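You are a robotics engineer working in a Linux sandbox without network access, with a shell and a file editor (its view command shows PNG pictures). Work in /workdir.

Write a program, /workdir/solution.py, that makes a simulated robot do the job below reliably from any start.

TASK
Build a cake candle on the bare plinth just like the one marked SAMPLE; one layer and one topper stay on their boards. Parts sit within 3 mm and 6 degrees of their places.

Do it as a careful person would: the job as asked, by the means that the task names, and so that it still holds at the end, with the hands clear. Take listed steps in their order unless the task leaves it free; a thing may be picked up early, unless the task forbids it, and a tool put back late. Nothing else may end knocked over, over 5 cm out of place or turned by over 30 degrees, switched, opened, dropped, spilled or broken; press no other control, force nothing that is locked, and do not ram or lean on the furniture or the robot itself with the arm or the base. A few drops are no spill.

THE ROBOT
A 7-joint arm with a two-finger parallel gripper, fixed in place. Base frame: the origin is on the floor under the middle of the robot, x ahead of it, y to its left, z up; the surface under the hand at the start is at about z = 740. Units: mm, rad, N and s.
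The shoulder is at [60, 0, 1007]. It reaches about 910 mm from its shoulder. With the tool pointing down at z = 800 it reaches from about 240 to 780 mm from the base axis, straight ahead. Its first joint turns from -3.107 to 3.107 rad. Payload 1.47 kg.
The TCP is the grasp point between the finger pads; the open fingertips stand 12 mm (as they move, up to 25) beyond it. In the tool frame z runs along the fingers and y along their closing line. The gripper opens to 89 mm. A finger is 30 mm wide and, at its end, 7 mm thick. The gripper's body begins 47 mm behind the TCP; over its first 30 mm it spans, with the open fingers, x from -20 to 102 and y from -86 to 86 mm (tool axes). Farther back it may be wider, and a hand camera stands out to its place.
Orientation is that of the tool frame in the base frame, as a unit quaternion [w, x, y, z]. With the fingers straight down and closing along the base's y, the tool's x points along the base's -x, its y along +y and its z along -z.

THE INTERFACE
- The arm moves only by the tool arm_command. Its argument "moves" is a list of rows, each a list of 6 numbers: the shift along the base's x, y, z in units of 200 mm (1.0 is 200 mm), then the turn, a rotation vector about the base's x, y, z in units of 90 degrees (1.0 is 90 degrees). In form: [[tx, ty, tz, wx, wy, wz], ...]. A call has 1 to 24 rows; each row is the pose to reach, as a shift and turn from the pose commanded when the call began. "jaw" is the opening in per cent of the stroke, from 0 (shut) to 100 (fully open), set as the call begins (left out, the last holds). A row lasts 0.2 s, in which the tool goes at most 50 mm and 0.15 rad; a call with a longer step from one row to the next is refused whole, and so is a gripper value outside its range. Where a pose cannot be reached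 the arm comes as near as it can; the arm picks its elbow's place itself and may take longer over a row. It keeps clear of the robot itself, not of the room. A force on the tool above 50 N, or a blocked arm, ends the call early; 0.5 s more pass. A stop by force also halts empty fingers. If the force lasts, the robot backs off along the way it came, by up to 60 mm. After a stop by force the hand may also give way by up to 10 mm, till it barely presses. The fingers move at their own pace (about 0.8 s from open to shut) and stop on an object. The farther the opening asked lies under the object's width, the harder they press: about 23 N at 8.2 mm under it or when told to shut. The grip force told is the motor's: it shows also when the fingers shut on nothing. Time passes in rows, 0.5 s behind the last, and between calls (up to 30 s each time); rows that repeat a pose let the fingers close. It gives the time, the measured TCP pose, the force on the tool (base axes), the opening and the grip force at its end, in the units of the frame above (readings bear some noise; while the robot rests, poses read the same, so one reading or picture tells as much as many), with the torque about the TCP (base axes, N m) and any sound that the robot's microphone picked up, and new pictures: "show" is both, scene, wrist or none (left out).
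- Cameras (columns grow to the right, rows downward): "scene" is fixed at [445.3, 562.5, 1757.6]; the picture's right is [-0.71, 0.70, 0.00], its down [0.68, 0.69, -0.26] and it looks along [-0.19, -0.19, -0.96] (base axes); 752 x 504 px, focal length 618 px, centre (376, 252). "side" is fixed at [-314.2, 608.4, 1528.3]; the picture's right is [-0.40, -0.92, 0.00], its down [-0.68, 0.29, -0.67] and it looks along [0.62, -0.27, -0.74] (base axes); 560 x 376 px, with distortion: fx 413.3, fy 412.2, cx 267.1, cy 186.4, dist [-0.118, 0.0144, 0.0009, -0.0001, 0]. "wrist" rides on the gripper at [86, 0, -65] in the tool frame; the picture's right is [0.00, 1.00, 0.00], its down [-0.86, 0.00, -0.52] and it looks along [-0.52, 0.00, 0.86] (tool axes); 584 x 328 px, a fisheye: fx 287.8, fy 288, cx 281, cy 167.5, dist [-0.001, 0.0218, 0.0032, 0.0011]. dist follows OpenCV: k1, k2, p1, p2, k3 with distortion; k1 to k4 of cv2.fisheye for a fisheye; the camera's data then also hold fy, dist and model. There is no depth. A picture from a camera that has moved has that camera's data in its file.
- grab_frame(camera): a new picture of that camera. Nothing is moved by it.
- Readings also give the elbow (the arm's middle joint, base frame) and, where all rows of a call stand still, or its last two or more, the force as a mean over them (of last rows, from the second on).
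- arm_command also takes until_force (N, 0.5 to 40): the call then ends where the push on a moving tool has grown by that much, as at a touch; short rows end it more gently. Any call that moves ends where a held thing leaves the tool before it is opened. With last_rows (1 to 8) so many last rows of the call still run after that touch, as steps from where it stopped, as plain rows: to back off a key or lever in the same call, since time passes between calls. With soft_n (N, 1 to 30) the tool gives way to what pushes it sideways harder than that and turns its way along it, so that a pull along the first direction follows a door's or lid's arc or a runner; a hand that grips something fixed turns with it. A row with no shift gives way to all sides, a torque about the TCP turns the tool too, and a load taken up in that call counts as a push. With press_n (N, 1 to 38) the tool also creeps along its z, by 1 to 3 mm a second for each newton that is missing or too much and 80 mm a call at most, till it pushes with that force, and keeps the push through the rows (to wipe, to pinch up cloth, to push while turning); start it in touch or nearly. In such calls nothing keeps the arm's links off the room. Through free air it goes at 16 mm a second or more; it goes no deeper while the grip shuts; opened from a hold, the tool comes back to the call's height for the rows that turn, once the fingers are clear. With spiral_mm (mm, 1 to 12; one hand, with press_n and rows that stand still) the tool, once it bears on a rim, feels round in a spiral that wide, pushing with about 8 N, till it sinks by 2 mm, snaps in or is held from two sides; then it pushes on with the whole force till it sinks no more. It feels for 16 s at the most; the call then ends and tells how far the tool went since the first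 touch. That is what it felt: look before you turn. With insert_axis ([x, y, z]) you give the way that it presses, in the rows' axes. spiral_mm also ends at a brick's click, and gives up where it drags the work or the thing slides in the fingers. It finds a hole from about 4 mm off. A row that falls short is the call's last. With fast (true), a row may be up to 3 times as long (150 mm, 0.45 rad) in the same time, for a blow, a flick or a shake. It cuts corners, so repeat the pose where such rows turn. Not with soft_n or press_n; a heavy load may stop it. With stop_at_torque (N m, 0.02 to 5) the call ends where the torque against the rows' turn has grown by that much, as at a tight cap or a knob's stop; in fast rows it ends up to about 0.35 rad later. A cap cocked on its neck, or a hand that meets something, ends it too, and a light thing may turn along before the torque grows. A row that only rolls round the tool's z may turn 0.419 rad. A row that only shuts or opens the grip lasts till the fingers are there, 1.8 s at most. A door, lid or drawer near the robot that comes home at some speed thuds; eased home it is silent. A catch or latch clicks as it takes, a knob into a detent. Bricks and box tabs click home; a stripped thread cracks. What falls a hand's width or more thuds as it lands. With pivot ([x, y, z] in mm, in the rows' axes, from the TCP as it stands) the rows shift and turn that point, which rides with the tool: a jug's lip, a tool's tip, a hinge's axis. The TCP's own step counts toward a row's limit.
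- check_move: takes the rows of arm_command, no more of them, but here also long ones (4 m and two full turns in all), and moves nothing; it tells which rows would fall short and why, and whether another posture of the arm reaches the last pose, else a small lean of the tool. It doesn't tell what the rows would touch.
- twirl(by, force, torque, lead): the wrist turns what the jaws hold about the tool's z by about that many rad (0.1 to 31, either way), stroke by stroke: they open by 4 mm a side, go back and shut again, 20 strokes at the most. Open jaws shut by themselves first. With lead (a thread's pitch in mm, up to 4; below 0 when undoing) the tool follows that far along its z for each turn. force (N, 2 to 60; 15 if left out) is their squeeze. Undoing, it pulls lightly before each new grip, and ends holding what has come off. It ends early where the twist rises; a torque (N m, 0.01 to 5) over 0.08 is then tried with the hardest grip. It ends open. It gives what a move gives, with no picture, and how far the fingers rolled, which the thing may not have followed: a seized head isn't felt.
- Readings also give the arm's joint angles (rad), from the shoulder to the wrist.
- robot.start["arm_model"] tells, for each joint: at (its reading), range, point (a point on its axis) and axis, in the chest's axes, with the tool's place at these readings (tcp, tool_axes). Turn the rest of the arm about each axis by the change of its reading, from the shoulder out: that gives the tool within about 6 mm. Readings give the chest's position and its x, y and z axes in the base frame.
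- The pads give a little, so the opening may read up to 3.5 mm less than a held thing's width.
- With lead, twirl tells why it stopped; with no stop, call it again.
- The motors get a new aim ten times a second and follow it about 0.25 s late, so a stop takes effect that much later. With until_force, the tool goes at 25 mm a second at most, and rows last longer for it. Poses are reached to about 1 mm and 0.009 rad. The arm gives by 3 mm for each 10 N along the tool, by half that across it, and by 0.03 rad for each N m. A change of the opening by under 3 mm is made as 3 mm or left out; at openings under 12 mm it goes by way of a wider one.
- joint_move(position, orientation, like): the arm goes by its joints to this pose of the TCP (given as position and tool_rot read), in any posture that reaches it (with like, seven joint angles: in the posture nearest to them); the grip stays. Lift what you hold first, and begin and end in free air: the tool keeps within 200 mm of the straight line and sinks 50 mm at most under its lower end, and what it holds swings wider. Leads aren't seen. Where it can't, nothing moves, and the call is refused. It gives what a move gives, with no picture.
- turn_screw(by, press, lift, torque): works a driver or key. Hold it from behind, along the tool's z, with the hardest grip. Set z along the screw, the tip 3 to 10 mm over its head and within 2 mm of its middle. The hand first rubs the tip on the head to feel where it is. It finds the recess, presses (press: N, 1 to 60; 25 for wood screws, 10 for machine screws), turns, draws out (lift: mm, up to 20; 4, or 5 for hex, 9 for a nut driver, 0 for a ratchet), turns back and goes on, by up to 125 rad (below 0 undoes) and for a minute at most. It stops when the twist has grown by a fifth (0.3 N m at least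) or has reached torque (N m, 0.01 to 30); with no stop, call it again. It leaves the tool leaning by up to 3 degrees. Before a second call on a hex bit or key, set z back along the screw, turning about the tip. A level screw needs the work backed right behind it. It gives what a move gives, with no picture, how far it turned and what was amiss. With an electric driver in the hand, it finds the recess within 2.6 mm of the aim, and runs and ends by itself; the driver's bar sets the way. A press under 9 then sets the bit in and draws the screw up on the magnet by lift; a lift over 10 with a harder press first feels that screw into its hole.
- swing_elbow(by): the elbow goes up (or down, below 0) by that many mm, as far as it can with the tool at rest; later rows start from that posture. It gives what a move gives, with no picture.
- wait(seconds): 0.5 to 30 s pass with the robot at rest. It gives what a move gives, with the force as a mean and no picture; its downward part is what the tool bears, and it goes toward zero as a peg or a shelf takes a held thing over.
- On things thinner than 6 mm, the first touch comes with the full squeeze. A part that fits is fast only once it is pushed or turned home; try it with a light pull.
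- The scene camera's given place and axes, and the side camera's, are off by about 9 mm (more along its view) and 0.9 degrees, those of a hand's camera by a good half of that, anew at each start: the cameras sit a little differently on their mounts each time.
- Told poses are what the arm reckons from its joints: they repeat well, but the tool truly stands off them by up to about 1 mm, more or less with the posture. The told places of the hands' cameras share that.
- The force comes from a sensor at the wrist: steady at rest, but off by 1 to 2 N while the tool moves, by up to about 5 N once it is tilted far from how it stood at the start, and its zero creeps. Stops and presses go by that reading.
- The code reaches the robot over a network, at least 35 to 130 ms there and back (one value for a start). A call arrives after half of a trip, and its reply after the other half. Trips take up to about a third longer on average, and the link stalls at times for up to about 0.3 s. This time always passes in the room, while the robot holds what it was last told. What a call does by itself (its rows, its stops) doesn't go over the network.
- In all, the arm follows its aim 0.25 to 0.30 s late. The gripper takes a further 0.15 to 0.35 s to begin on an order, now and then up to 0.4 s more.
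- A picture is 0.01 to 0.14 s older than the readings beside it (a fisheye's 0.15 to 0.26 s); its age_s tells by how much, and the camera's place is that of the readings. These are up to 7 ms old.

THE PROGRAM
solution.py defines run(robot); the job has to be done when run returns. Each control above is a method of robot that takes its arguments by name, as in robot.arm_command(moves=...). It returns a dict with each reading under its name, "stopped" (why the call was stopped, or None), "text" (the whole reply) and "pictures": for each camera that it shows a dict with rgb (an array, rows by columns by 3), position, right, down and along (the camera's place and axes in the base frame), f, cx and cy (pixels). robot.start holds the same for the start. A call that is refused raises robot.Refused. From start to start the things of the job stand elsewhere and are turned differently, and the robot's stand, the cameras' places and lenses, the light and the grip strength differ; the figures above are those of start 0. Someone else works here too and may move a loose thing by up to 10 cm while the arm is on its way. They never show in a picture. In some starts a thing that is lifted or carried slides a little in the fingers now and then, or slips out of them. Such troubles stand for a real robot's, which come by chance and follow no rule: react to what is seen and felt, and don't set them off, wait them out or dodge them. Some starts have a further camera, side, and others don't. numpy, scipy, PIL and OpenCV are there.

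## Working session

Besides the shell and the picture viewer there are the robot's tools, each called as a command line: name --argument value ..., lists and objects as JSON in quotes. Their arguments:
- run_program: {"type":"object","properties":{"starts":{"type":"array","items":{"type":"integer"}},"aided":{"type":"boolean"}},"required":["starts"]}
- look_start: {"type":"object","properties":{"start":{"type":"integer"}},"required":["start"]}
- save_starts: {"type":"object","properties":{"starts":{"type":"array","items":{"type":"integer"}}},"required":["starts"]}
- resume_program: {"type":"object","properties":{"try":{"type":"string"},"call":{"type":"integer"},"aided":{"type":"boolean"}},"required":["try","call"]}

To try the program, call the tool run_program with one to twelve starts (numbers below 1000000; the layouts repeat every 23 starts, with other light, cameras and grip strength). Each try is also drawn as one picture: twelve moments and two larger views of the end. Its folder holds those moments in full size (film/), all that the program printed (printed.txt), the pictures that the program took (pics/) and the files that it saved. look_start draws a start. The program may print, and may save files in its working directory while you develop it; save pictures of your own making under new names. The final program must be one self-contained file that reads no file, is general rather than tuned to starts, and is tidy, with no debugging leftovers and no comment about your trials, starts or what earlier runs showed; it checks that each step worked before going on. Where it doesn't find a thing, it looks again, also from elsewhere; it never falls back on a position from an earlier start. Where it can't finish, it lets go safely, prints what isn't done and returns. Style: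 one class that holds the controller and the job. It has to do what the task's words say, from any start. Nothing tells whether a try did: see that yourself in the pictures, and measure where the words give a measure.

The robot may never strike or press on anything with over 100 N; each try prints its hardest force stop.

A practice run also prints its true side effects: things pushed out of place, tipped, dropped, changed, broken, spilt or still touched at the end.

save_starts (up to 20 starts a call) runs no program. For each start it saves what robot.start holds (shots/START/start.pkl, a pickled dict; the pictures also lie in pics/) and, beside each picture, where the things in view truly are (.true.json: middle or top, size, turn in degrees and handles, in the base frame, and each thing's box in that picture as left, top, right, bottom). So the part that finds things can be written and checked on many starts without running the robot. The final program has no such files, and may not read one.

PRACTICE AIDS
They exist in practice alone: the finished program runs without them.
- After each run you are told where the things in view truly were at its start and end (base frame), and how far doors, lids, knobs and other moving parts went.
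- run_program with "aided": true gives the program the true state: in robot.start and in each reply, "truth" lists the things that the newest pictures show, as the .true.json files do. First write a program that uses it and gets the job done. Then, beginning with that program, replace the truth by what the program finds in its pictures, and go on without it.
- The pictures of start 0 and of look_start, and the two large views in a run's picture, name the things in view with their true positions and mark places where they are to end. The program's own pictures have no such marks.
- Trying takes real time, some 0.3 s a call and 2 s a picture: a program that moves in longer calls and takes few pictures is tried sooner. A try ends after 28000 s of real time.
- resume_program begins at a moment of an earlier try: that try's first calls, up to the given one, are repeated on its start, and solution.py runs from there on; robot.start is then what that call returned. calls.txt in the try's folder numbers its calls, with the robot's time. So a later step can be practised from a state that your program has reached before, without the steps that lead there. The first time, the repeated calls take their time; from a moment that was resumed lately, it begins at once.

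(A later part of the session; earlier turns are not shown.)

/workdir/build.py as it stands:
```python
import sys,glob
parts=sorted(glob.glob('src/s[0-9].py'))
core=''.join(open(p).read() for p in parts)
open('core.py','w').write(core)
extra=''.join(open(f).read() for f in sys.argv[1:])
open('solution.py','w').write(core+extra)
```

```bash
cd /workdir && cat src/s2.py src/s3.py src/s4.py
```

```text
    # ---------------------------------------------------------------- the wrist camera

    def photograph(self):
        """A view whose pixels hold the logarithms of brightness, red/green and blue/green."""
        rgb = self.robot.grab_frame(camera="wrist")["pictures"]["wrist"]["rgb"]
        light = np.log(cv2.GaussianBlur(rgb.astype(np.float32), (0, 0), 0.5) + 4)
        red, green, blue = light.transpose(2, 0, 1)
        image = np.dstack([light.mean(2), red - green, blue - green])
        return Record(tool=self.tool, opening=self.state["gripper_width"], image=image)

    def project(self, view, points):
        local = apply(np.linalg.inv(view.tool @ self.mount), points)
        radius = np.hypot(local[..., 0], local[..., 1]) + 1e-9
        angle = np.arctan2(radius, local[..., 2])
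        bent = angle * np.polyval([*self.lens["dist"][::-1], 1], angle ** 2) / radius
        focal, centre = (self.lens["f"], self.lens["fy"]), (self.lens["cx"], self.lens["cy"])
        return local[..., :2] * bent[..., None] * focal + centre

    def pixel_colours(self, view, pixels):
        """The colours of these pixels, relative to the table's; NaN where unseen."""
        rows = np.float32(pixels).reshape(len(pixels), -1, 2)
        seen = cv2.remap(view.image, rows, None, cv2.INTER_LINEAR, borderValue=(np.nan,) * 3)
        return seen.reshape(*pixels.shape[:-1], 3) - self.table_colour

    def colours(self, view, points):
        return self.pixel_colours(view, self.project(view, points))

    def eye(self, view):
        return apply(view.tool, self.mount[:3, 3])

    def rays(self, view, pixels):
        """The camera's place and the unit directions of these pixels."""
        focal, centre = (self.lens["f"], self.lens["fy"]), (self.lens["cx"], self.lens["cy"])
        plane = (pixels - centre) / focal
        angle = bent = np.linalg.norm(plane, axis=-1, keepdims=True) + 1e-9
        for _ in range(6):
            angle = bent / np.polyval([*self.lens["dist"][::-1], 1], angle ** 2)
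        local = np.concatenate([plane * np.sin(angle) / bent, np.cos(angle)], -1)
        camera = view.tool @ self.mount
        return camera[:3, 3], local @ camera[:3, :3].T

    def ground_points(self, view, pixels, height):
        eye, rays = self.rays(view, pixels)
        return eye + rays * (height - eye[2]) / rays[..., 2:]

    def without(self, view, *things, fingers=True):
        """A copy of a view in which the fingers and these convex clouds of points are unseen."""
        image, clouds = view.image.copy(), list(things)
        if fingers:
            for low, high in hand_boxes(view.opening)[FINGERS]:
                clouds.append(apply(view.tool, box_points(low - 8, high + 8, 12)))
        for cloud in clouds:
            outline = cv2.convexHull(np.int32(self.project(view, cloud).round()))
            cv2.fillConvexPoly(image, outline, (np.nan,) * 3)
        return Record(tool=view.tool, opening=view.opening, image=image)

    def look(self, eye, target, bearing=None):
        """Photographs the target's points from `eye`, or from as near to it as the arm can."""
        bearing = self.bearing(eye) if bearing is None else bearing
        inward, size = -direction(self.bearing(eye)), np.array(self.lens["rgb"].shape[1::-1])
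        swings = sorted(np.arange(-5, 6) * 0.5, key=abs)
        for back, swing, less in itertools.product(range(0, 250, 50), swings, (0.0, 0.2, 0.4)):
            way = np.mean(target, 0) - eye - back * inward
            pitch = CAMERA_DOWN + np.arctan2(way @ direction(bearing + swing), -way[2])
            goal = hand_axes(bearing + swing, np.clip(pitch, -0.15, 0.6) - less)
            goal = self.raised(shift(*eye + back * inward - apply(goal, self.mount[:3, 3])) @ goal)
            pixels = self.project(Record(tool=goal), target)
            if np.all((20 < pixels) & (pixels < size - (20, 60))) and self.solve(goal) is not None:
                self.travel(goal, STROKE if self.held is None else None)
                return self.photograph()
        raise Setback("a viewpoint is out of reach")

    # ---------------------------------------------------------------- plinths and boards

    def mosaic(self, views, height):
        """A map of the views at one height: its points and their colours, rows along x."""
        eyes = np.array([self.eye(view) for view in views])
        low, high = eyes.min(0) - 300, eyes.max(0) + 300
        points = grid(np.arange(low[0], high[0], MAP_STEP), np.arange(low[1], high[1], MAP_STEP),
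                      [height])[:, :, 0]
        colours = np.full(points.shape, np.nan, np.float32)
        nearest = np.full(points.shape[:2], np.inf)
        for view, eye in zip(views, eyes):
            seen = self.colours(self.without(view), points)
            distance = np.linalg.norm(points - eye, axis=-1)
            better = (distance < nearest) & np.isfinite(seen[..., 0])
            colours[better], nearest[better] = seen[better], distance[better]
        return points, colours

    @staticmethod
    def find_slab(points, evidence, size, border):
        """The rectangle with the most evidence along its inside edge and the least outside."""
        reach = np.arange(-1, 1.001, MAP_STEP / 200) * 200
        cells, best = grid(reach, reach, [0])[:, :, 0], (-np.inf, None)
        for yaw in np.radians(np.arange(0, 180, 4)):
            out = (np.abs(apply(turn(z=-yaw), cells)) - size / 2)[..., :2].max(-1)
            inside, around = (-border < out) & (out < 0), (0 < out) & (out < 14)
            kernel = np.float32(inside / inside.sum() - around / around.sum())
            score = cv2.filter2D(np.float32(evidence), -1, kernel, borderType=cv2.BORDER_CONSTANT)
            if score.max() > best[0]:
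                best = score.max(), shift(*points.reshape(-1, 3)[score.argmax()]) @ turn(z=yaw)
        return best

    def find_plinth(self, views):
        """The rough pose of the bare plinth's top: a whole rectangle of grey speckle."""
        points, colours = self.mosaic(views, self.table + PLINTH[2])
        light = np.nan_to_num(colours[..., 0])
        speckle = np.sqrt(np.abs(cv2.cornerMinEigenVal(light, 3)))
        grey = (np.linalg.norm(colours[..., 1:], axis=-1) < 0.15) & (light > -1.0)
        evidence = np.clip(speckle / 0.04 - 0.6, 0, 1) * grey
        return self.find_slab(points, evidence, PLINTH, 40)

    def texture(self, view, frame, size, step):
        """The view's fine pattern of brightness on the xy plane of a frame; zero where unseen."""
        axes = [np.arange(-side / 2, side / 2 + 0.01, step) for side in size]
        light = self.colours(view, apply(frame, grid(*axes, [0])[:, :, 0]))[..., 0]
        seen = np.isfinite(light)

        def blurred(radius):
            total = cv2.GaussianBlur(np.nan_to_num(light), (0, 0), radius / step)
            return total / (cv2.GaussianBlur(np.float32(seen), (0, 0), radius / step) + 1e-6)

        return np.where(seen, blurred(0.6) - blurred(3.0), 0)

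    def match_granite(self, views, top, slack):
        """Pixels at which pairs of views show the same spots of the plinth's top."""
        step, half, size = 0.5, 20, np.array([240, 150])
        slack, matches = int(slack / step), []
        maps = [self.texture(self.without(view), top, size, step) for view in views]
        spots = grid(np.arange(-66, 67, 22), (-22, 0, 22)).reshape(-1, 2)
        for first, second in itertools.combinations(range(len(views)), 2):
            pairs = []
            for spot in spots:
                row, column = np.int32((spot + size / 2) / step)
                patch, area = (maps[index][row - r:row + r + 1, column - r:column + r + 1]
                               for index, r in ((first, half), (second, half + slack)))
                score = cv2.matchTemplate(area, patch, cv2.TM_CCOEFF_NORMED)
                found = peak(score)
                if patch.all() and score.max() > 0.6 and found is not None:
                    pairs.append([[*spot, 0], [*(spot + (found - slack) * step), 0]])
            if len(pairs) >= 4:
                points = apply(top, pairs)
                matches.append([(views[index], self.project(views[index], points[:, side]))
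                                for side, index in enumerate((first, second))])
        return matches

    def calibrate(self, views, top):
        """Finds the camera's mount and the height at which all views of the granite agree."""
        def disagreement(change, mount, matches):
            self.mount = mount @ shift(*change[:3]) @ turn(*change[3:6] / 100)
            spots = [[self.ground_points(view, pixels, top[2, 3] + change[6])
                      for view, pixels in match] for match in matches]
            return np.concatenate([(first - second)[:, :2].ravel() for first, second in spots])

        for slack in (26, 4, 2):
            mount, matches = self.mount, self.match_granite(views, top, slack)
            if len(matches) < len(views):
                return None
            fit = optimize.least_squares(disagreement, np.zeros(7), loss="cauchy",
                                         f_scale=slack / 8, args=(mount, matches))
            error = np.median(np.abs(disagreement(fit.x, mount, matches)))
            top = shift(z=fit.x[6]) @ top
        self.dbg = error, len(matches)
        return top if error < 0.5 else None

    def find_wicks(self, views, top):
        """The exact pose of the plinth's top, from its two cream wicks over the grey stone."""
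        heights = np.arange(20, WICK_LENGTH - 5, 6)
        for slack, step in ((24, 1.0), (7, 0.35)):
            span, feet = np.arange(-slack, slack + 0.01, step), []
            for along in WICKS:
                points = apply(top, grid(span + along, span, heights))
                cream = [-self.colours(view, points)[..., 2] for view in views]
                votes = np.nan_to_num(np.clip(cream, 0.02, 0.1)).mean((0, 3))
                votes = cv2.GaussianBlur(votes, (0, 0), 1.5 / step)
                if peak(votes) is None or votes.max() < 0.045:
                    return None
                feet.append(apply(top, [*(peak(votes) * step - slack + (along, 0)), 0]))
            line = feet[1] - feet[0]
            top = shift(*np.mean(feet, 0)) @ turn(z=np.arctan2(line[1], line[0]))
        self.dbg += np.linalg.norm(line), votes.max()
        return top if abs(np.linalg.norm(line) - np.ptp(WICKS)) < 1.5 else None

    # ---------------------------------------------------------------- parts

    def sightings(self, kind, view, height):
        """The key points of all that looks like a kind of part, as if they lay at this height."""
        step, eye = 1.25, self.eye(view)
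        span = np.arange(-1.15, 1.15, step / (eye[2] - height)) * (eye[2] - height)
        points = grid(eye[0] + span, eye[1] + span, [height])[:, :, 0]
        colours = self.colours(view, points)
        alike = likeness(colours, kind)
        if kind in LAYERS:
            light = np.nan_to_num(colours[..., 0])
            around = [ring_mean(light, 6, 10, step, side) for side in circle(4)[:, :2]]
            score = (np.min(around, 0) - ring_mean(light, 0, 4, step)) * 2.5
            score *= ring_mean(alike, 6, 14, step) > 0.4
        else:
            score = ring_mean(alike, 0, 8, step) - ring_mean(alike, 19, 24, step)
        tops = (score > 0.35) & (score == ndimage.maximum_filter(score, 15))
        spots = points[tops][np.argsort(-score[tops])][:30]
        if kind not in LAYERS:
            return list(spots[:, None])
        pairs = [np.array(pair) for pair in itertools.combinations(spots, 2)]
        scores = np.array([self.layer_score(kind, view, *pair) for pair in pairs])
        return [pairs[index] for index in np.argsort(-scores) if scores[index] > 0.75]

    def layer_score(self, kind, view, first, second):
        """The share of a layer's face that has an even wax colour, were these its wick holes."""
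        line = (second - first) / np.ptp(WICKS)
        if abs(np.linalg.norm(line) - 1) > 0.2:
            return 0
        top = pose(np.c_[line, np.cross(UP, line), UP], (first + second) / 2)
        spots = grid(np.linspace(-60, 60, 21), (-19, -14, -9, 9, 14, 19), [0])
        face = self.colours(view, apply(top, spots))[:, :, 0]
        tint = np.median(np.nan_to_num(face[..., 1:]), (0, 1))
        if min(LAYERS + ("wood",), key=lambda k: np.linalg.norm(tint - COLOURS[k][1:])) != kind:
            return 0
        even = np.abs(np.diff(face[..., 0], axis=0)).max(1) < 0.15
        return np.mean(likeness(face, kind) > 0.4) * (3 + even.mean()) / 4

    def silhouette(self, kind, view, middle):
        """The pixels round a point that have a topper's colour rather than its surroundings'."""
        scale = self.lens["f"] / np.linalg.norm(middle - self.eye(view))
        span = np.arange(-27, 27, 0.25)
        cells = grid(span, span)
        pixels = self.project(view, middle) + cells * scale
        tints, own = self.pixel_colours(view, pixels)[..., 1:], np.array(COLOURS[kind][1:])
        limit, off = max(np.linalg.norm(own) / 2, 0.14), np.linalg.norm(tints - own, axis=-1)
        mask = off < limit
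        ring = self.project(view, middle) + circle(24)[:, :2] * 24 * scale
        for ground in self.pixel_colours(view, ring)[:, 1:]:
            if np.linalg.norm(ground - own) > limit / 2:
                mask &= off < 2 * np.linalg.norm(tints - ground, axis=-1)
        brush = cv2.getStructuringElement(cv2.MORPH_ELLIPSE, (11, 11))
        labels, _ = ndimage.label(cv2.morphologyEx(np.uint8(mask), cv2.MORPH_OPEN, brush))
        near = labels[np.linalg.norm(cells, axis=-1) < 10]
        return pixels[np.isin(labels, near[near > 0])]

    def topper_edges(self, kind, view, frame, extents):
        """A topper's outermost points, their directions, and how far its silhouette is off."""
        points = shape(kind)
        points = apply(frame, points[points[:, 2] >= 0] if tilt(frame) < 0.6 else points)
        reach = self.project(view, points) @ OUTWARD.T
        offsets = extents - reach.max(0)
        blur = np.clip(np.median(offsets), -1.2, 1.2)
        return points[reach.argmax(0)], OUTWARD, offsets - blur, np.ones(len(OUTWARD))

    def layer_edges(self, kind, view, frame, reach):
        """Points on a layer's outline and hole rims, their normals, and the edges seen nearby."""
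        edges = [((x * 68, y, 11.5), (x, 0, 0)) for x in (-1, 1) for y in range(-14, 15, 4)]
        edges += [((x, y * 25, 11.5), (0, y, 0)) for y in (-1, 1) for x in range(-56, 57, 7)]
        edges += [(hole + 4.5 * out, -out) for hole in key_points(kind) for out in circle(20)]
        points, outward = np.transpose(edges, (1, 0, 2))
        eye = apply(np.linalg.inv(frame), self.eye(view))
        points[(((eye - points) * outward).sum(1) > 0) & (points[:, 2] < LAYER[2]), 2] = 0.5
        pixels, along, out = (self.project(view, apply(frame, points + way))
                              for way in (0, np.cross(UP, outward), outward))
        normals = (along - pixels)[:, ::-1] * (1, -1)
        normals *= np.sign(((out - pixels) * normals).sum(1, keepdims=True))
        normals /= np.linalg.norm(normals, axis=1, keepdims=True)
        steps = np.linspace(-reach, reach, 25)[:, None]
        wax, inner, outer = (self.pixel_colours(view, pixels[:, None] + normals[:, None] * way)
                             for way in (steps - 2.5, steps - 0.8, steps + 0.8))
        change = np.linalg.norm((np.exp(outer - wax) - np.exp(inner - wax)) * (1, 2, 2), axis=-1)
        strength = change * likeness(wax, kind)
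        weights = np.nan_to_num(strength * np.exp(-(steps.T / reach) ** 2)) ** 4 + 1e-15
        offsets = weights @ steps[:, 0] / weights.sum(1)
        return apply(frame, points), normals, offsets, np.tanh(strength.max(1) / 0.1)

    def fit(self, kind, views, frame, motions, extents=None):
        """Moves a part's pose onto its edges in the views; gives the pose and the fit's quality.

        The motions are rows of shifts along, and turns about, the axes of the part's frame.
        """
        middle = key_points(kind).mean(0)
        motions = motions / np.repeat([1, np.ptp(shape(kind)[:, 0]) / 2], 3)
        if kind not in LAYERS and extents is None:
            extents = self.extents(kind, views, apply(frame, middle))

        def moved(by):
            return frame @ shift(*middle + by[:3]) @ turn(*by[3:]) @ shift(*-middle)

        for reach in np.geomspace(6, 2, 7):
            rows = []
            nudges = [moved(motion / 10) @ np.linalg.inv(frame) for motion in motions]
            for index, view in enumerate(views):
                points, normals, *seen = (
                    self.layer_edges(kind, view, frame, reach) if kind in LAYERS
                    else self.topper_edges(kind, view, frame, extents[index]))
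                flow = self.project(view, np.array([apply(nudge, points) for nudge in nudges]))
                slopes = 10 * ((flow - self.project(view, points)) * normals).sum(-1).T
                rows.append(np.column_stack([slopes, *seen]))
            rows = np.concatenate(rows)
            known = rows[np.isfinite(rows).all(1)]
            slopes, offsets, strength = known[:, :-2], known[:, -2], known[:, -1]
            change = np.zeros(len(motions))
            for _ in range(3):
                miss = offsets - slopes @ change
                weighted = slopes.T * strength ** 2 / (1 + (miss * 2.5 / reach) ** 2)
                change = np.linalg.solve(weighted @ slopes + 0.1 * np.eye(len(change)),
                                         weighted @ offsets)
            frame = moved(change @ motions)
        self.miss = miss
        return frame, np.sum(strength / (1 + miss ** 2)) / max(len(known), len(rows) / 2)

    def extents(self, kind, views, middle):
        """How far a topper's silhouette reaches in all directions of each view."""
        masks = [self.silhouette(kind, view, middle) for view in views]
        return [(mask @ OUTWARD.T).max(0) if len(mask) else np.nan for mask in masks]

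    def triangulate(self, views, points):
        """Where the lines from the views' cameras through their points meet."""
        eyes = np.array([self.eye(view) for view in views])
        rays = points - eyes
        across = np.eye(3) - np.einsum("ni,nj->nij", rays, rays / (rays ** 2).sum(1)[:, None])
        return np.linalg.solve(across.sum(0), np.einsum("nij,nj->i", across, eyes))

    def measure_layer(self, kind, views, sightings):
        """A layer's pose, flat or aslant, from its holes in each view; and the fit's quality."""
        way = np.diff(sightings[0], axis=0)
        pairs = [pair[::1 if np.vdot(np.diff(pair, axis=0), way) > 0 else -1] for pair in sightings]
        holes = np.array([self.triangulate(views, hole) for hole in np.swapaxes(pairs, 0, 1)])
        x, y, z = holes[1] - holes[0]
        top = shift(*holes.mean(0)) @ turn(z=np.arctan2(y, x))
        flat = self.fit(kind, views, top @ shift(z=-LAYER[2]), MOTIONS[[0, 1, 2, 5]])
        top = top @ turn(y=-np.arctan2(z, np.hypot(x, y)))
        aslant = max((self.fit(kind, views, top @ turn(x=roll) @ shift(z=-LAYER[2]), MOTIONS)
                      for roll in (0, -0.25, 0.25, -0.5, 0.5)), key=lambda fit: fit[1])
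        self.dbg = round(flat[1], 2), round(aslant[1], 2), round(np.degrees(tilt(aslant[0])))
        return aslant if aslant[1] > flat[1] + 0.04 and tilt(aslant[0]) > 0.06 else flat

    def measure_topper(self, kind, views, sightings, supposed):
        """A topper's pose, upright or fallen, from its middle in each view; and the quality."""
        middle = self.triangulate(views, np.concatenate(sightings))
        extents, yaws = self.extents(kind, views, middle), np.arange(8) * np.pi / 4

        def best(rest, yaws, turns):
            rest = turn(x=np.radians(rest)) @ shift(*-key_points(kind)[0])
            motions = np.r_[MOTIONS[:3], [[0, 0, 0, *rest[2, :3]]] * turns or np.zeros((0, 6))]
            return max((self.fit(kind, views, shift(*middle) @ turn(z=yaw) @ rest, motions, extents)
                        for yaw in yaws), key=lambda fit: fit[1])

        upright = best(0, yaws[:4], True) if kind == "heart" else best(0, yaws[:1], False)
        fallen = max((best(rest, yaws, True) for rest in RESTING_TILTS[kind]), key=lambda f: f[1])
        leaning = self.fit(kind, views, fallen[0], MOTIONS, extents)
        self.dbg = [(round(q, 2), round(np.degrees(tilt(f)))) for f, q in (upright, fallen, leaning)]
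        sunk = apply(upright[0], shape(kind))[:, 2].min() < self.table - 5
        credit = 0.2 if tilt(supposed) < 0.1 and gap(supposed, upright[0]) < 3 else 0.06
        if not sunk and upright[1] + credit > max(fallen[1], leaning[1] - 0.15):
            return upright
        return leaning if leaning[1] > fallen[1] + 0.15 else fallen
```

```bash
cd /workdir && cat src/s5.py; cat rec.py dev.py; echo ------; cat stress.py cfg_top.py cfg_lay.py e3.py; echo -----; cat t25.py; cat data.py res.py e4.py nt.sh
```

```text
    # ---------------------------------------------------------------- the scene

    def find_boards(self, points, colours):
        """The poses of the two wooden boards in a map, at the middle of their undersides."""
        wood, boards = likeness(colours, "wood") > 0.4, []
        for _ in range(2):
            score, top = self.find_slab(points, wood, BOARD, 14)
            if score > 0.45:
                boards.append(shift(*top[:2, 3], self.table) @ turn(z=heading(top)))
            wood &= (np.abs(apply(np.linalg.inv(top), points)) > BOARD / 2 + 10).any(-1)
        return boards

    @staticmethod
    def find_bare_table(points, colours):
        """A search tree of the places in a map that have nothing but table round them."""
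        plain = (np.linalg.norm(colours[..., 1:], axis=-1) < 0.06) & (colours[..., 0] > -0.6)
        room = ndimage.distance_transform_edt(ndimage.median_filter(plain, 5)) * MAP_STEP
        return spatial.cKDTree(points[room > 20][:, :2])

    def find_sample(self, views):
        """The top face's pose and the pegged toppers of a finished cake, or None."""
        height = self.table + PLINTH[2] + LAYER_COUNT * LAYER[2]
        seen = [(kind, points[0]) for view in views for kind in PEGGED
                for points in self.sightings(kind, view, height + 11)[:3]]
        length, best = np.ptp(PEG_HOLES), (7, None)
        for (first_kind, first), (last_kind, last) in itertools.combinations(seen, 2):
            x, y, _ = last - first
            for kind, middle in seen if abs(np.hypot(x, y) - length) < best[0] else ():
                error = np.hypot(np.hypot(x, y) - length, np.linalg.norm(middle - (first + last) / 2))
                if error < best[0] and len({kind, first_kind, last_kind}) == 3:
                    top = shift(*middle[:2], height) @ turn(z=np.arctan2(y, x))
                    best = error, (top, [kind, first_kind, last_kind])
        return best[1]

    def read_stripes(self, view, top):
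        """The kinds of a cake's layers from the bottom up, read off its side; None if unclear."""
        side = np.sign(apply(np.linalg.inv(top), self.eye(view))[1]) * LAYER[1] / 2
        levels = (np.arange(LAYER_COUNT) + 0.5 - LAYER_COUNT) * LAYER[2]
        known, readings = np.array([COLOURS[kind][1:] for kind in LAYERS]), []
        for lift in range(-5, 6):
            face = grid(np.linspace(-45, 45, 19), [side], levels + lift)[:, 0]
            tints = np.median(np.nan_to_num(self.colours(view, apply(top, face))), 0)[:, None, 1:]
            errors = np.linalg.norm(tints - known, axis=-1)
            rows, columns = optimize.linear_sum_assignment(errors ** 2)
            readings.append((errors[rows, columns].mean(), [LAYERS[index] for index in columns]))
        error, kinds = min(readings)
        self.dbg = round(error, 3)
        return kinds if error < 0.15 else None

    def find_parts(self, kind, views):
        """The loose parts of one kind on and around the boards, with their rough poses."""
        clouds = [apply(board, slab(BOARD)) for board in self.boards] + self.cake_clouds()
        area = outline(np.concatenate(clouds))
        height = self.table + BOARD[2] + key_points(kind)[0, 2]
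        seen = [(np.linalg.norm(points.mean(0) - self.eye(view)), points) for view in views
                for points in self.sightings(kind, view, height)[:1 if kind in LAYERS else 4]
                if distance_to(area, points) < 130]
        groups = []
        for _, points in sorted(seen, key=lambda sighting: sighting[0]):
            near = [group for group in groups if np.linalg.norm((group[0] - points).mean(0)) < 22]
            if near:
                near[0].append(points)
            else:
                groups.append([points])
        self.dbg2 += [(kind, [len(g) for g in groups])]
        parts = []
        for points, *_ in sorted(groups, key=len, reverse=True):
            x, y, _ = points[-1] - points[0]
            frame = shift(*points.mean(0) - key_points(kind).mean(0)) @ turn(z=np.arctan2(y, x))
            parts.append(Record(kind=kind, pose=frame, dropped=False))
        return parts

    def track_plinth(self, views):
        """Finds the plinth again by the pattern of its granite; tells whether that worked."""
        def search(top, slack, yaws, step):
            pattern = cv2.resize(self.granite, None, fx=0.5 / step, fy=0.5 / step,
                                 interpolation=cv2.INTER_AREA)
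            size, best = (np.array(pattern.shape) - 1) * step + 2 * slack, (0, None)
            for view, yaw in itertools.product(views, np.radians(yaws)):
                seen = np.clip(self.texture(view, top @ turn(z=yaw), size, step), -0.25, 0.25)
                score = cv2.matchTemplate(seen, pattern, cv2.TM_CCORR) / np.sum(pattern ** 2)
                if score.max() > best[0] and peak(score) is not None:
                    best = score.max(), top @ turn(z=yaw) @ shift(*peak(score) * step - slack)
            return best

        for slack, yaws in ((12, np.arange(-3, 3.1, 1.5)), (130, np.arange(-45, 45.1, 1.5))):
            _, top = search(self.plinth, slack, yaws, 1.0)
            score, top = search(top, 3, np.arange(-1, 1.1, 0.25), 0.5) if top is not None else (0, top)
            self.dbg = round(score, 3), slack
            if score > 0.1:
                self.plinth = top
                return True
        return False

    def cake_clouds(self, wicks=True):
        """Convex clouds of points for the plinth, its wicks and the parts on it."""
        wick = slab(np.array([3, 3, WICK_LENGTH]))
        clouds = [slab(PLINTH, PLINTH[2])] + [wick + (along, 0, 0) for along in WICKS if wicks]
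        clouds += [apply(step.seats[0], shape(step.kind)) for step in self.steps if step.done]
        return [apply(self.plinth, cloud) for cloud in clouds]

    def sample_clouds(self):
        cake = slab(np.r_[LAYER[:2] + 4, WICK_LENGTH])
        return [apply(self.sample, cloud) for cloud in (slab(PLINTH, PLINTH[2]), cake)]

    def relief(self, margin, ignored, wicks=True):
        """A function that gives the height of what stands within a margin of points' places."""
        clouds = self.cake_clouds(wicks) + self.sample_clouds()
        clouds += [apply(board, slab(BOARD)) for board in self.boards]
        clouds += [apply(part.pose, shape(part.kind)) for part in self.parts
                   if not any(part is other for other in ignored)]
        heights, corner = np.full((2800, 2800), self.table, np.float32), self.shoulder[:2] - 1400
        for cloud in sorted(clouds, key=lambda cloud: cloud[:, 2].max()):
            rim = (outline(cloud) - corner + circle(12)[:, :2] * margin).reshape(-1, 2)
            cv2.fillConvexPoly(heights, np.int32(outline(rim).round()), cloud[:, 2].max())
        return lambda points: heights[tuple(np.int32(points[..., :2] - corner + 0.5).T[::-1])].T



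import pickle as _pk
class Rec:
    """dev: records every call"""
    def __init__(s, robot):
        s.r=robot; s.start=robot.start; s.Refused=robot.Refused; s.tag=''; s.log=[dict(call='start',args={},tag='',reply=robot.start)]
    def __getattr__(s, name):
        f=getattr(s.r,name)
        def g(**k):
            try: r=f(**k)
            except s.Refused as e:
                s.log.append(dict(call=name,args=k,tag=s.tag,refused=str(e),reply={})); raise
            s.log.append(dict(call=name,args=k,tag=s.tag,reply=r)); return r
        return g
    def save(s): _pk.dump(s.log,open('log.pkl','wb'))


import traceback as _tb, time as _time
class Dev(CakeBuilder):
    def note(self, *words):
        self.robot.notes.append('%4d %s' % (len(self.robot.log)-1, ' '.join(str(np.round(w,2).tolist()) if isinstance(w,np.ndarray) else str(w) for w in words).replace('np.float64','').replace('np.float32','')))
        self.robot.log[-1].setdefault('after',[]).append(self.robot.notes[-1])
    def photograph(self):
        v=super().photograph()
        self.memo('mem')
        return v
    def memo(self,key):
        self.robot.log[-1][key]=_pk.dumps({k:getattr(self,k) for k in('mount','table','table_colour','plinth','sample','boards','parts','steps','held')})
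        self.robot.log[0]['bare']=self.bare
    def inspect(self,part):
        ok=super().inspect(part); self.memo('mem2'); return ok
def run(robot):
    r=Rec(robot); r.notes=[]; b=Dev(r); t=_time.process_time()
    try: b.build()
    except Exception: print(_tb.format_exc()[-700:])
    finally:
        r.log[0]['granite']=b.granite; r.save(); open('notes.txt','w').write('\n'.join(r.notes)+'\n')
        print('t',b.state['time'],'cpu',round(_time.process_time()-t),'calls',len(r.log))
------


class Stress(Dev):
    """dev: drops parts on purpose"""
    KINDS=STRESS_KINDS
    def __init__(s,r):
        super().__init__(r); s.rng=np.random.default_rng(int(r.start['pictures']['wrist']['rgb'].sum())); s.done=[]; s.cur=None; s.left=None
    def command(s,poses,**o):
        h=s.held
        if h is not None and h is not s.cur:
            s.cur=h; s.left=None; n=sum(st.done for st in s.steps)
            if h.part.kind in s.KINDS and n not in s.done:
                s.done.append(n); s.left=STRESS_WHEN(s,h)
        if h is not None and s.left is not None and 'until_force' not in o:
            for i,p in enumerate(poses):
                if s.left(p):
                    s.left=None
                    if i>1: super().command(poses[:i-1],**o)
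                    s.held=None
                    super().command((poses[max(i-1,0):]+[poses[-1]]*3)[:3],jaw=min(100.,100*(h.width+14)/89))
                    s.note('FORCED DROP',h.part.kind,s.tool[:3,3].round())
                    s.held=h
                    super().command([s.tool]*3,jaw=0.)
                    return
        super().command(poses,**o)
    def inspect(s,part):
        ok=super().inspect(part)
        name={'swirl':'cream swirl'}.get(part.kind,part.kind)
        T=[t for t in s.robot.log[-1]['reply'].get('truth',[]) if (t['name']==name or t['name'] in(f'wax {name}',f'{name} wax layer'))]
        if T:
            t=min(T,key=lambda t:np.linalg.norm(t['centre']-part.pose[:3,3]))
            P=apply(part.pose,shape(part.kind)); z=shape(part.kind)[:,2]; c=apply(part.pose,[0,0,(z.min()+z.max())/2])
            s.note('   truth',part.kind,t['centre'],'tilt',t.get('tilt',0),'yaw',t['yaw'],'| found' if ok else '| LOST',(c-t['centre']).round(1),'tilt',round(np.degrees(tilt(part.pose))))
        return ok
    def build(s):
        if s.persist(s.prepare,3):
            for step in s.steps:
                n=len(s.robot.log)
                if not s.persist(functools.partial(s.work_on,step),7):
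                    print('FAILED',step.kind,n)
                    if step.kind in LAYERS: break
        s.persist(lambda:True,3)
def run(robot):
    r=Rec(robot); r.notes=[]; b=Stress(r); t=_time.process_time()
    import builtins
    def pr(*a):
        b.note('##',*a)
        if not str(a[0]).startswith(('Setback','The sample')): builtins.print(*a)
    globals()['print']=pr
    try: b.build()
    except Exception: print(_tb.format_exc()[-700:])
    finally:
        r.log[0]['granite']=b.granite; r.save(); open('notes.txt','w').write('\n'.join(r.notes)+'\n')
        print('t',b.state['time'],'cpu',round(_time.process_time()-t),'calls',len(r.log))

STRESS_KINDS=('heart','strawberry','macaron','swirl')
def STRESS_WHEN(s,h):
    d0=np.linalg.norm((h.taken-s.plinth)[:2,3]); u=s.rng.random(); 
    if u<0.2: return lambda p: p[2,3]>h.taken[2,3]+40
    d=s.rng.random()*d0
    return lambda p: np.linalg.norm((p-s.plinth)[:2,3])<max(d,60)

STRESS_KINDS=LAYERS
def STRESS_WHEN(s,h): return None

class Collect(Stress):
    def watch_plinth(s,goal):
        super().watch_plinth(goal); n=sum(st.done for st in s.steps); h=s.held
        if not hasattr(s,'first'): s.first=s.rng.choice([0,1,2,2,3,3,4,4]); s.did=[]
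        if n<s.first or s.did.count(n)>=3: return
        s.did.append(n)
        over=s.raised(goal); way=(s.tool-over)[:3,3]; way/=np.linalg.norm(way); d=s.rng.uniform(5,55)
        s.move(shift(*d*way+over[:3,0]*s.rng.normal()*3)@over,settle=0); s.held=None
        s.command([shift(*max(d-30,0)*way)@over,over,over],jaw=75.)
        c=apply(over@np.linalg.inv(h.grasp),[0,0,0])+d*way; c[2]=s.table+40; s.robot.tag=f'ring:{h.part.kind}:{len(s.robot.log)}'
        for a in np.arange(6)*np.pi/3:
            s.look(c+110*direction(heading(s.plinth)+a)+185*UP,apply(shift(*c)@turn(z=heading(s.plinth)),slab(LAYER*(1,1.5,1))))
        s.robot.tag=''
        t=[t for t in s.robot.log[-1]['reply']['truth'] if t['name']==h.part.kind+' wax layer']
        if t: t=t[0]; s.note('RING',h.part.kind,'d',round(d),apply(np.linalg.inv(s.plinth),t['centre']).round(),'tilt',t.get('tilt',0),'yaw',round((t['yaw']-np.degrees(heading(s.plinth))+90)%180-90))
        h.part.pose,h.part.dropped=shift(*c[:2],s.table+6)@turn(z=heading(s.plinth)),True
        raise Setback('slipped')
    def take_stock(s,wanted=None):
        if s.steps: raise KeyboardInterrupt
        super().take_stock(wanted)
    def build(s):
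        try:
            if s.persist(s.prepare,3):
                for step in s.steps[:5]:
                    if not s.persist(functools.partial(s.work_on,step),9): break
        except KeyboardInterrupt: pass
    def persist(s,task,tries):
        for _ in range(tries):
            try:
                s.let_go()
                if task(): return True
            except Setback as e: print('Setback',e)
Stress=Collect
-----
from data import *
for run,call,kind in (('015_start184',433,'swirl'),('015_start186',323,'strawberry'),('015_start189',360,'macaron')):
    b,V,L=recall(run,call); b.bare=pickle.loads([e for e in L[:call] if 'mem' in e][-1]['mem'])['bare']
    p=[p for p in b.parts if p.kind==kind][0]; p.pose,b.plinth=pickle.load(open(f'runs/{run}/case.pkl','rb'))
    st=[s for s in b.steps if not s.done][0]
    def pick(part,sites,rough=False):
        t=time.time(); h=b.plan(part,sites,rough); print('  plan',len(sites),rough,h is not None,round(time.time()-t,1))
        if h: 
            g,r=b.placing(h,sites,h.taken,b.headroom([part])); print('   ',h.grasp[:3,3],np.pi-tilt(h.grasp),np.pi-tilt(h.taken),g[:3,3],np.pi-tilt(g),r); raise KeyboardInterrupt
    b.pick=pick; print(run); t=time.time()
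    try: b.advance(p,st)
    except KeyboardInterrupt: pass
    except Setback as e: print(e)
    print(time.time()-t)
import pickle,glob,importlib,numpy as np,cv2,time
from core import *
from mont import mont
np.set_printoptions(suppress=True,precision=2,linewidth=170)
class Fake:
    class Refused(Exception): pass
    def grab_frame(s,camera): return s.reply
def load(run,cls=CakeBuilder):
    L=pickle.load(open(glob.glob(f'runs/{run}/log.pkl')[0],'rb'))
    f=Fake(); f.start=L[0]['reply']; b=cls(f); V=[]; K={}
    for i,e in enumerate(L):
        r=e['reply']
        if 'tool_rot' in r: b.state=r
        for t in r.get('truth',[]):
            n=t['name']
            if n=='cream swirl':
                n=next((k for k in K if k.startswith('sw') and np.linalg.norm(np.subtract(K[k]['centre'],t['centre']))<150),'sw%d'%sum(k.startswith('sw') for k in K))
            K[n]=t
        if e['call']=='grab_frame':
            f.reply=r; v=b.photograph(); v.tag=e['tag']; v.rgb=r['pictures']['wrist']['rgb']; v.truth=dict(K); v.raw=r.get('truth',[]); v.call=i; v.state=b.state; V.append(v)
    return b,V,K
def rgb(c):
    l,a,bb=np.moveaxis(np.nan_to_num(c,nan=-3),-1,0); g=l-(a+bb)/3
    return np.clip(np.exp(np.stack([g+a,g,g+bb],-1))*150,0,255).astype(np.uint8)
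def err(P,t,dz=0):
    return np.r_[P[:3,3]+[0,0,dz]-t['centre'],(np.degrees(heading(P))-t['yaw']+90)%180-90]
R9=sorted(p[5:] for p in glob.glob('runs/009_*'))
def prep(run,verbose=False,cls=CakeBuilder):
    b,V,K=load(run,cls); S=[v for v in V if v.tag=='survey']; t=time.time()
    b.table_colour=np.median(np.concatenate([v.image[40:210:4,100:-100:4].reshape(-1,3) for v in S]),0)
    import os
    if os.path.exists(f'runs/{run}/cal.pkl') and not verbose:
        b.mount,b.plinth=pickle.load(open(f'runs/{run}/cal.pkl','rb')); b.table=b.plinth[2,3]-16; return b,V,K
    sc,P=b.find_plinth(S); m0=b.mount; C=[v for v in V if v.tag=='calib']
    T=b.calibrate(C+S,P); W=b.find_wicks(C,T); d=offset(m0,b.mount)
    if verbose: print(run[-3:],np.round(sc,2),err(P,K['cake plinth'],35).round(),d[0].round(1),np.degrees(d[1]).round(1),np.round(b.dbg,2),err(W,K['cake plinth'],35),round(time.time()-t,1))
    b.plinth=W; b.table=W[2,3]-16; pickle.dump((b.mount,W),open(f'runs/{run}/cal.pkl','wb'))
    return b,V,K
R10=sorted(p[5:] for p in glob.glob('runs/010_*'))
def crop(b,v,c,span=50,res=0.3,axis=None):
    eye=(v.tool@b.mount)[:3,3]; d=(c-eye)/np.linalg.norm(c-eye); u=(v.tool@b.mount)[:3,0]; u=u-d*(u@d); u/=np.linalg.norm(u); w=np.cross(d,u)
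    g=grid(np.arange(-span/2,span/2,res),np.arange(-span/2,span/2,res)); return rgb(b.colours(v,c+g[...,:1]*w+g[...,1:]*u))
def dropped(V):
    for i,v in enumerate(V):
        if v.tag.startswith('drop0:'):
            n=v.tag[6:]; name='cream swirl' if n[:2]=='sw' else n
            if i+2>=len(V) or not V[i+1].tag.startswith('drop:'): continue
            mid=np.mean([(w.tool[:3,3]+40*direction(heading(w.tool))) for w in V[i+1:i+3]],0)
            t=min([t for t in V[i+2].raw if t['name']==name],key=lambda t:np.linalg.norm((t['centre']-mid)[:2]))
            yield name,t,V[i+1:i+3]
def recall(run,call,cls=CakeBuilder,key='mem'):
    """builder with the memory it had at the last picture up to this call, and all views"""
    run=glob.glob('runs/*'+run)[-1][5:]; b,V,K=load(run,cls); L=pickle.load(open(f'runs/{run}/log.pkl','rb'))
    i=max(i for i,e in enumerate(L[:call+1]) if key in e)
    b.bare=L[0].get('bare')
    for k,v in pickle.loads(L[i][key]).items(): setattr(b,k,v)
    b.granite=L[0].get('granite'); b.state=[e['reply'] for e in L[:call+1] if 'tool_rot' in e['reply']][-1]; b.note=print
    return b,{v.call:v for v in V},L

def replay(b,V,first):
    """make look() hand out the logged views from this call on"""
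    it=iter([V[c] for c in sorted(V) if c>=first]); b.look=lambda *a,**k: next(it)


def recall_into(b, run, call, key='mem'):
    L=_pk.load(open(f'/workdir/runs/{run}/log.pkl','rb'))
    i=max(i for i,e in enumerate(L[:call+1]) if key in e); b.bare=L[0].get('bare')
    for k,v in _pk.loads(L[i][key]).items(): setattr(b,k,v)
    b.granite=L[0].get('granite')
    return L

def run(robot):
    L=_pk.load(open(f'/workdir/runs/{RUN}/log.pkl','rb'))
    now=robot.start; r=Rec(robot); r.start=L[0]['reply']; r.log[0]['reply']=r.start; r.notes=[]; b=Dev(r); b.state=now
    recall_into(b,RUN,CALL,'mem2'); b.held=None
    p=[p for p in b.parts if p.kind==KIND][0]
    def show():
        t=[t for t in r.log[-1]['reply'].get('truth',[]) if KIND+' wax' in t['name'] or 'plinth' in t['name']]
        print([(apply(np.linalg.inv(b.plinth),x['centre']).round().tolist(),x.get('tilt'),x['yaw']) for x in t],np.round(b.state['contact_force'],1),b.tool[:3,3].round(1))
    try:
        out=b.plinth[:3,1]*np.sign(apply(np.linalg.inv(b.plinth),p.pose[:3,3])[1])
        top=apply(p.pose,[0,0,12])+10*out
        g=min([shift(*top)@hand_axes(np.arctan2(out[1],out[0])+a,0)@shift(z=-fingertip(60)) for a in (0,np.pi)],key=lambda g:turn_between(g,hand_axes(b.bearing(top),0)))
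        b.travel(shift(z=30)@g,60); b.photograph(); show()
        b.move(shift(z=-5)@g,pace=8,until_force=3); show()
        b.command([b.tool]*4,press_n=7); show()
        for k in range(4):
            b.move(shift(*10*out)@b.tool,pace=1.5,press_n=7); b.photograph(); show()
        b.rise(); b.photograph(); show()
        b.move(shift(*-10*out)@g,pace=8,until_force=3) if 0 else 0
    except Exception: print(_tb.format_exc()[-700:])
    r.log[0]['granite']=b.granite; r.save()
#!/bin/bash
# short notes after forced drops
for r in "$@"; do f=$(ls -d runs/*$r | tail -1); echo "== $f"; awk '/FORCED|slipped/{on=1} on&&!/ plinth \(|close |measured|slipped/{print} /seat/{split($0,a,"[][,]"); if (a[2]*a[2]+a[3]*a[3]<9 && a[4]*a[4]<9) on=0}' $f/notes.txt | cut -c1-150 | awk '!(/ seat / && !/\[-?[0-2]\.[0-9], -?[0-2]\.[0-9],/)'; done
```

```bash
cd /workdir && python3 build.py rec.py dev.py && echo built && ls runs | tail -5
```

```text
built
017_start202
017_start203
017_start206
018_start206
019_start206
```

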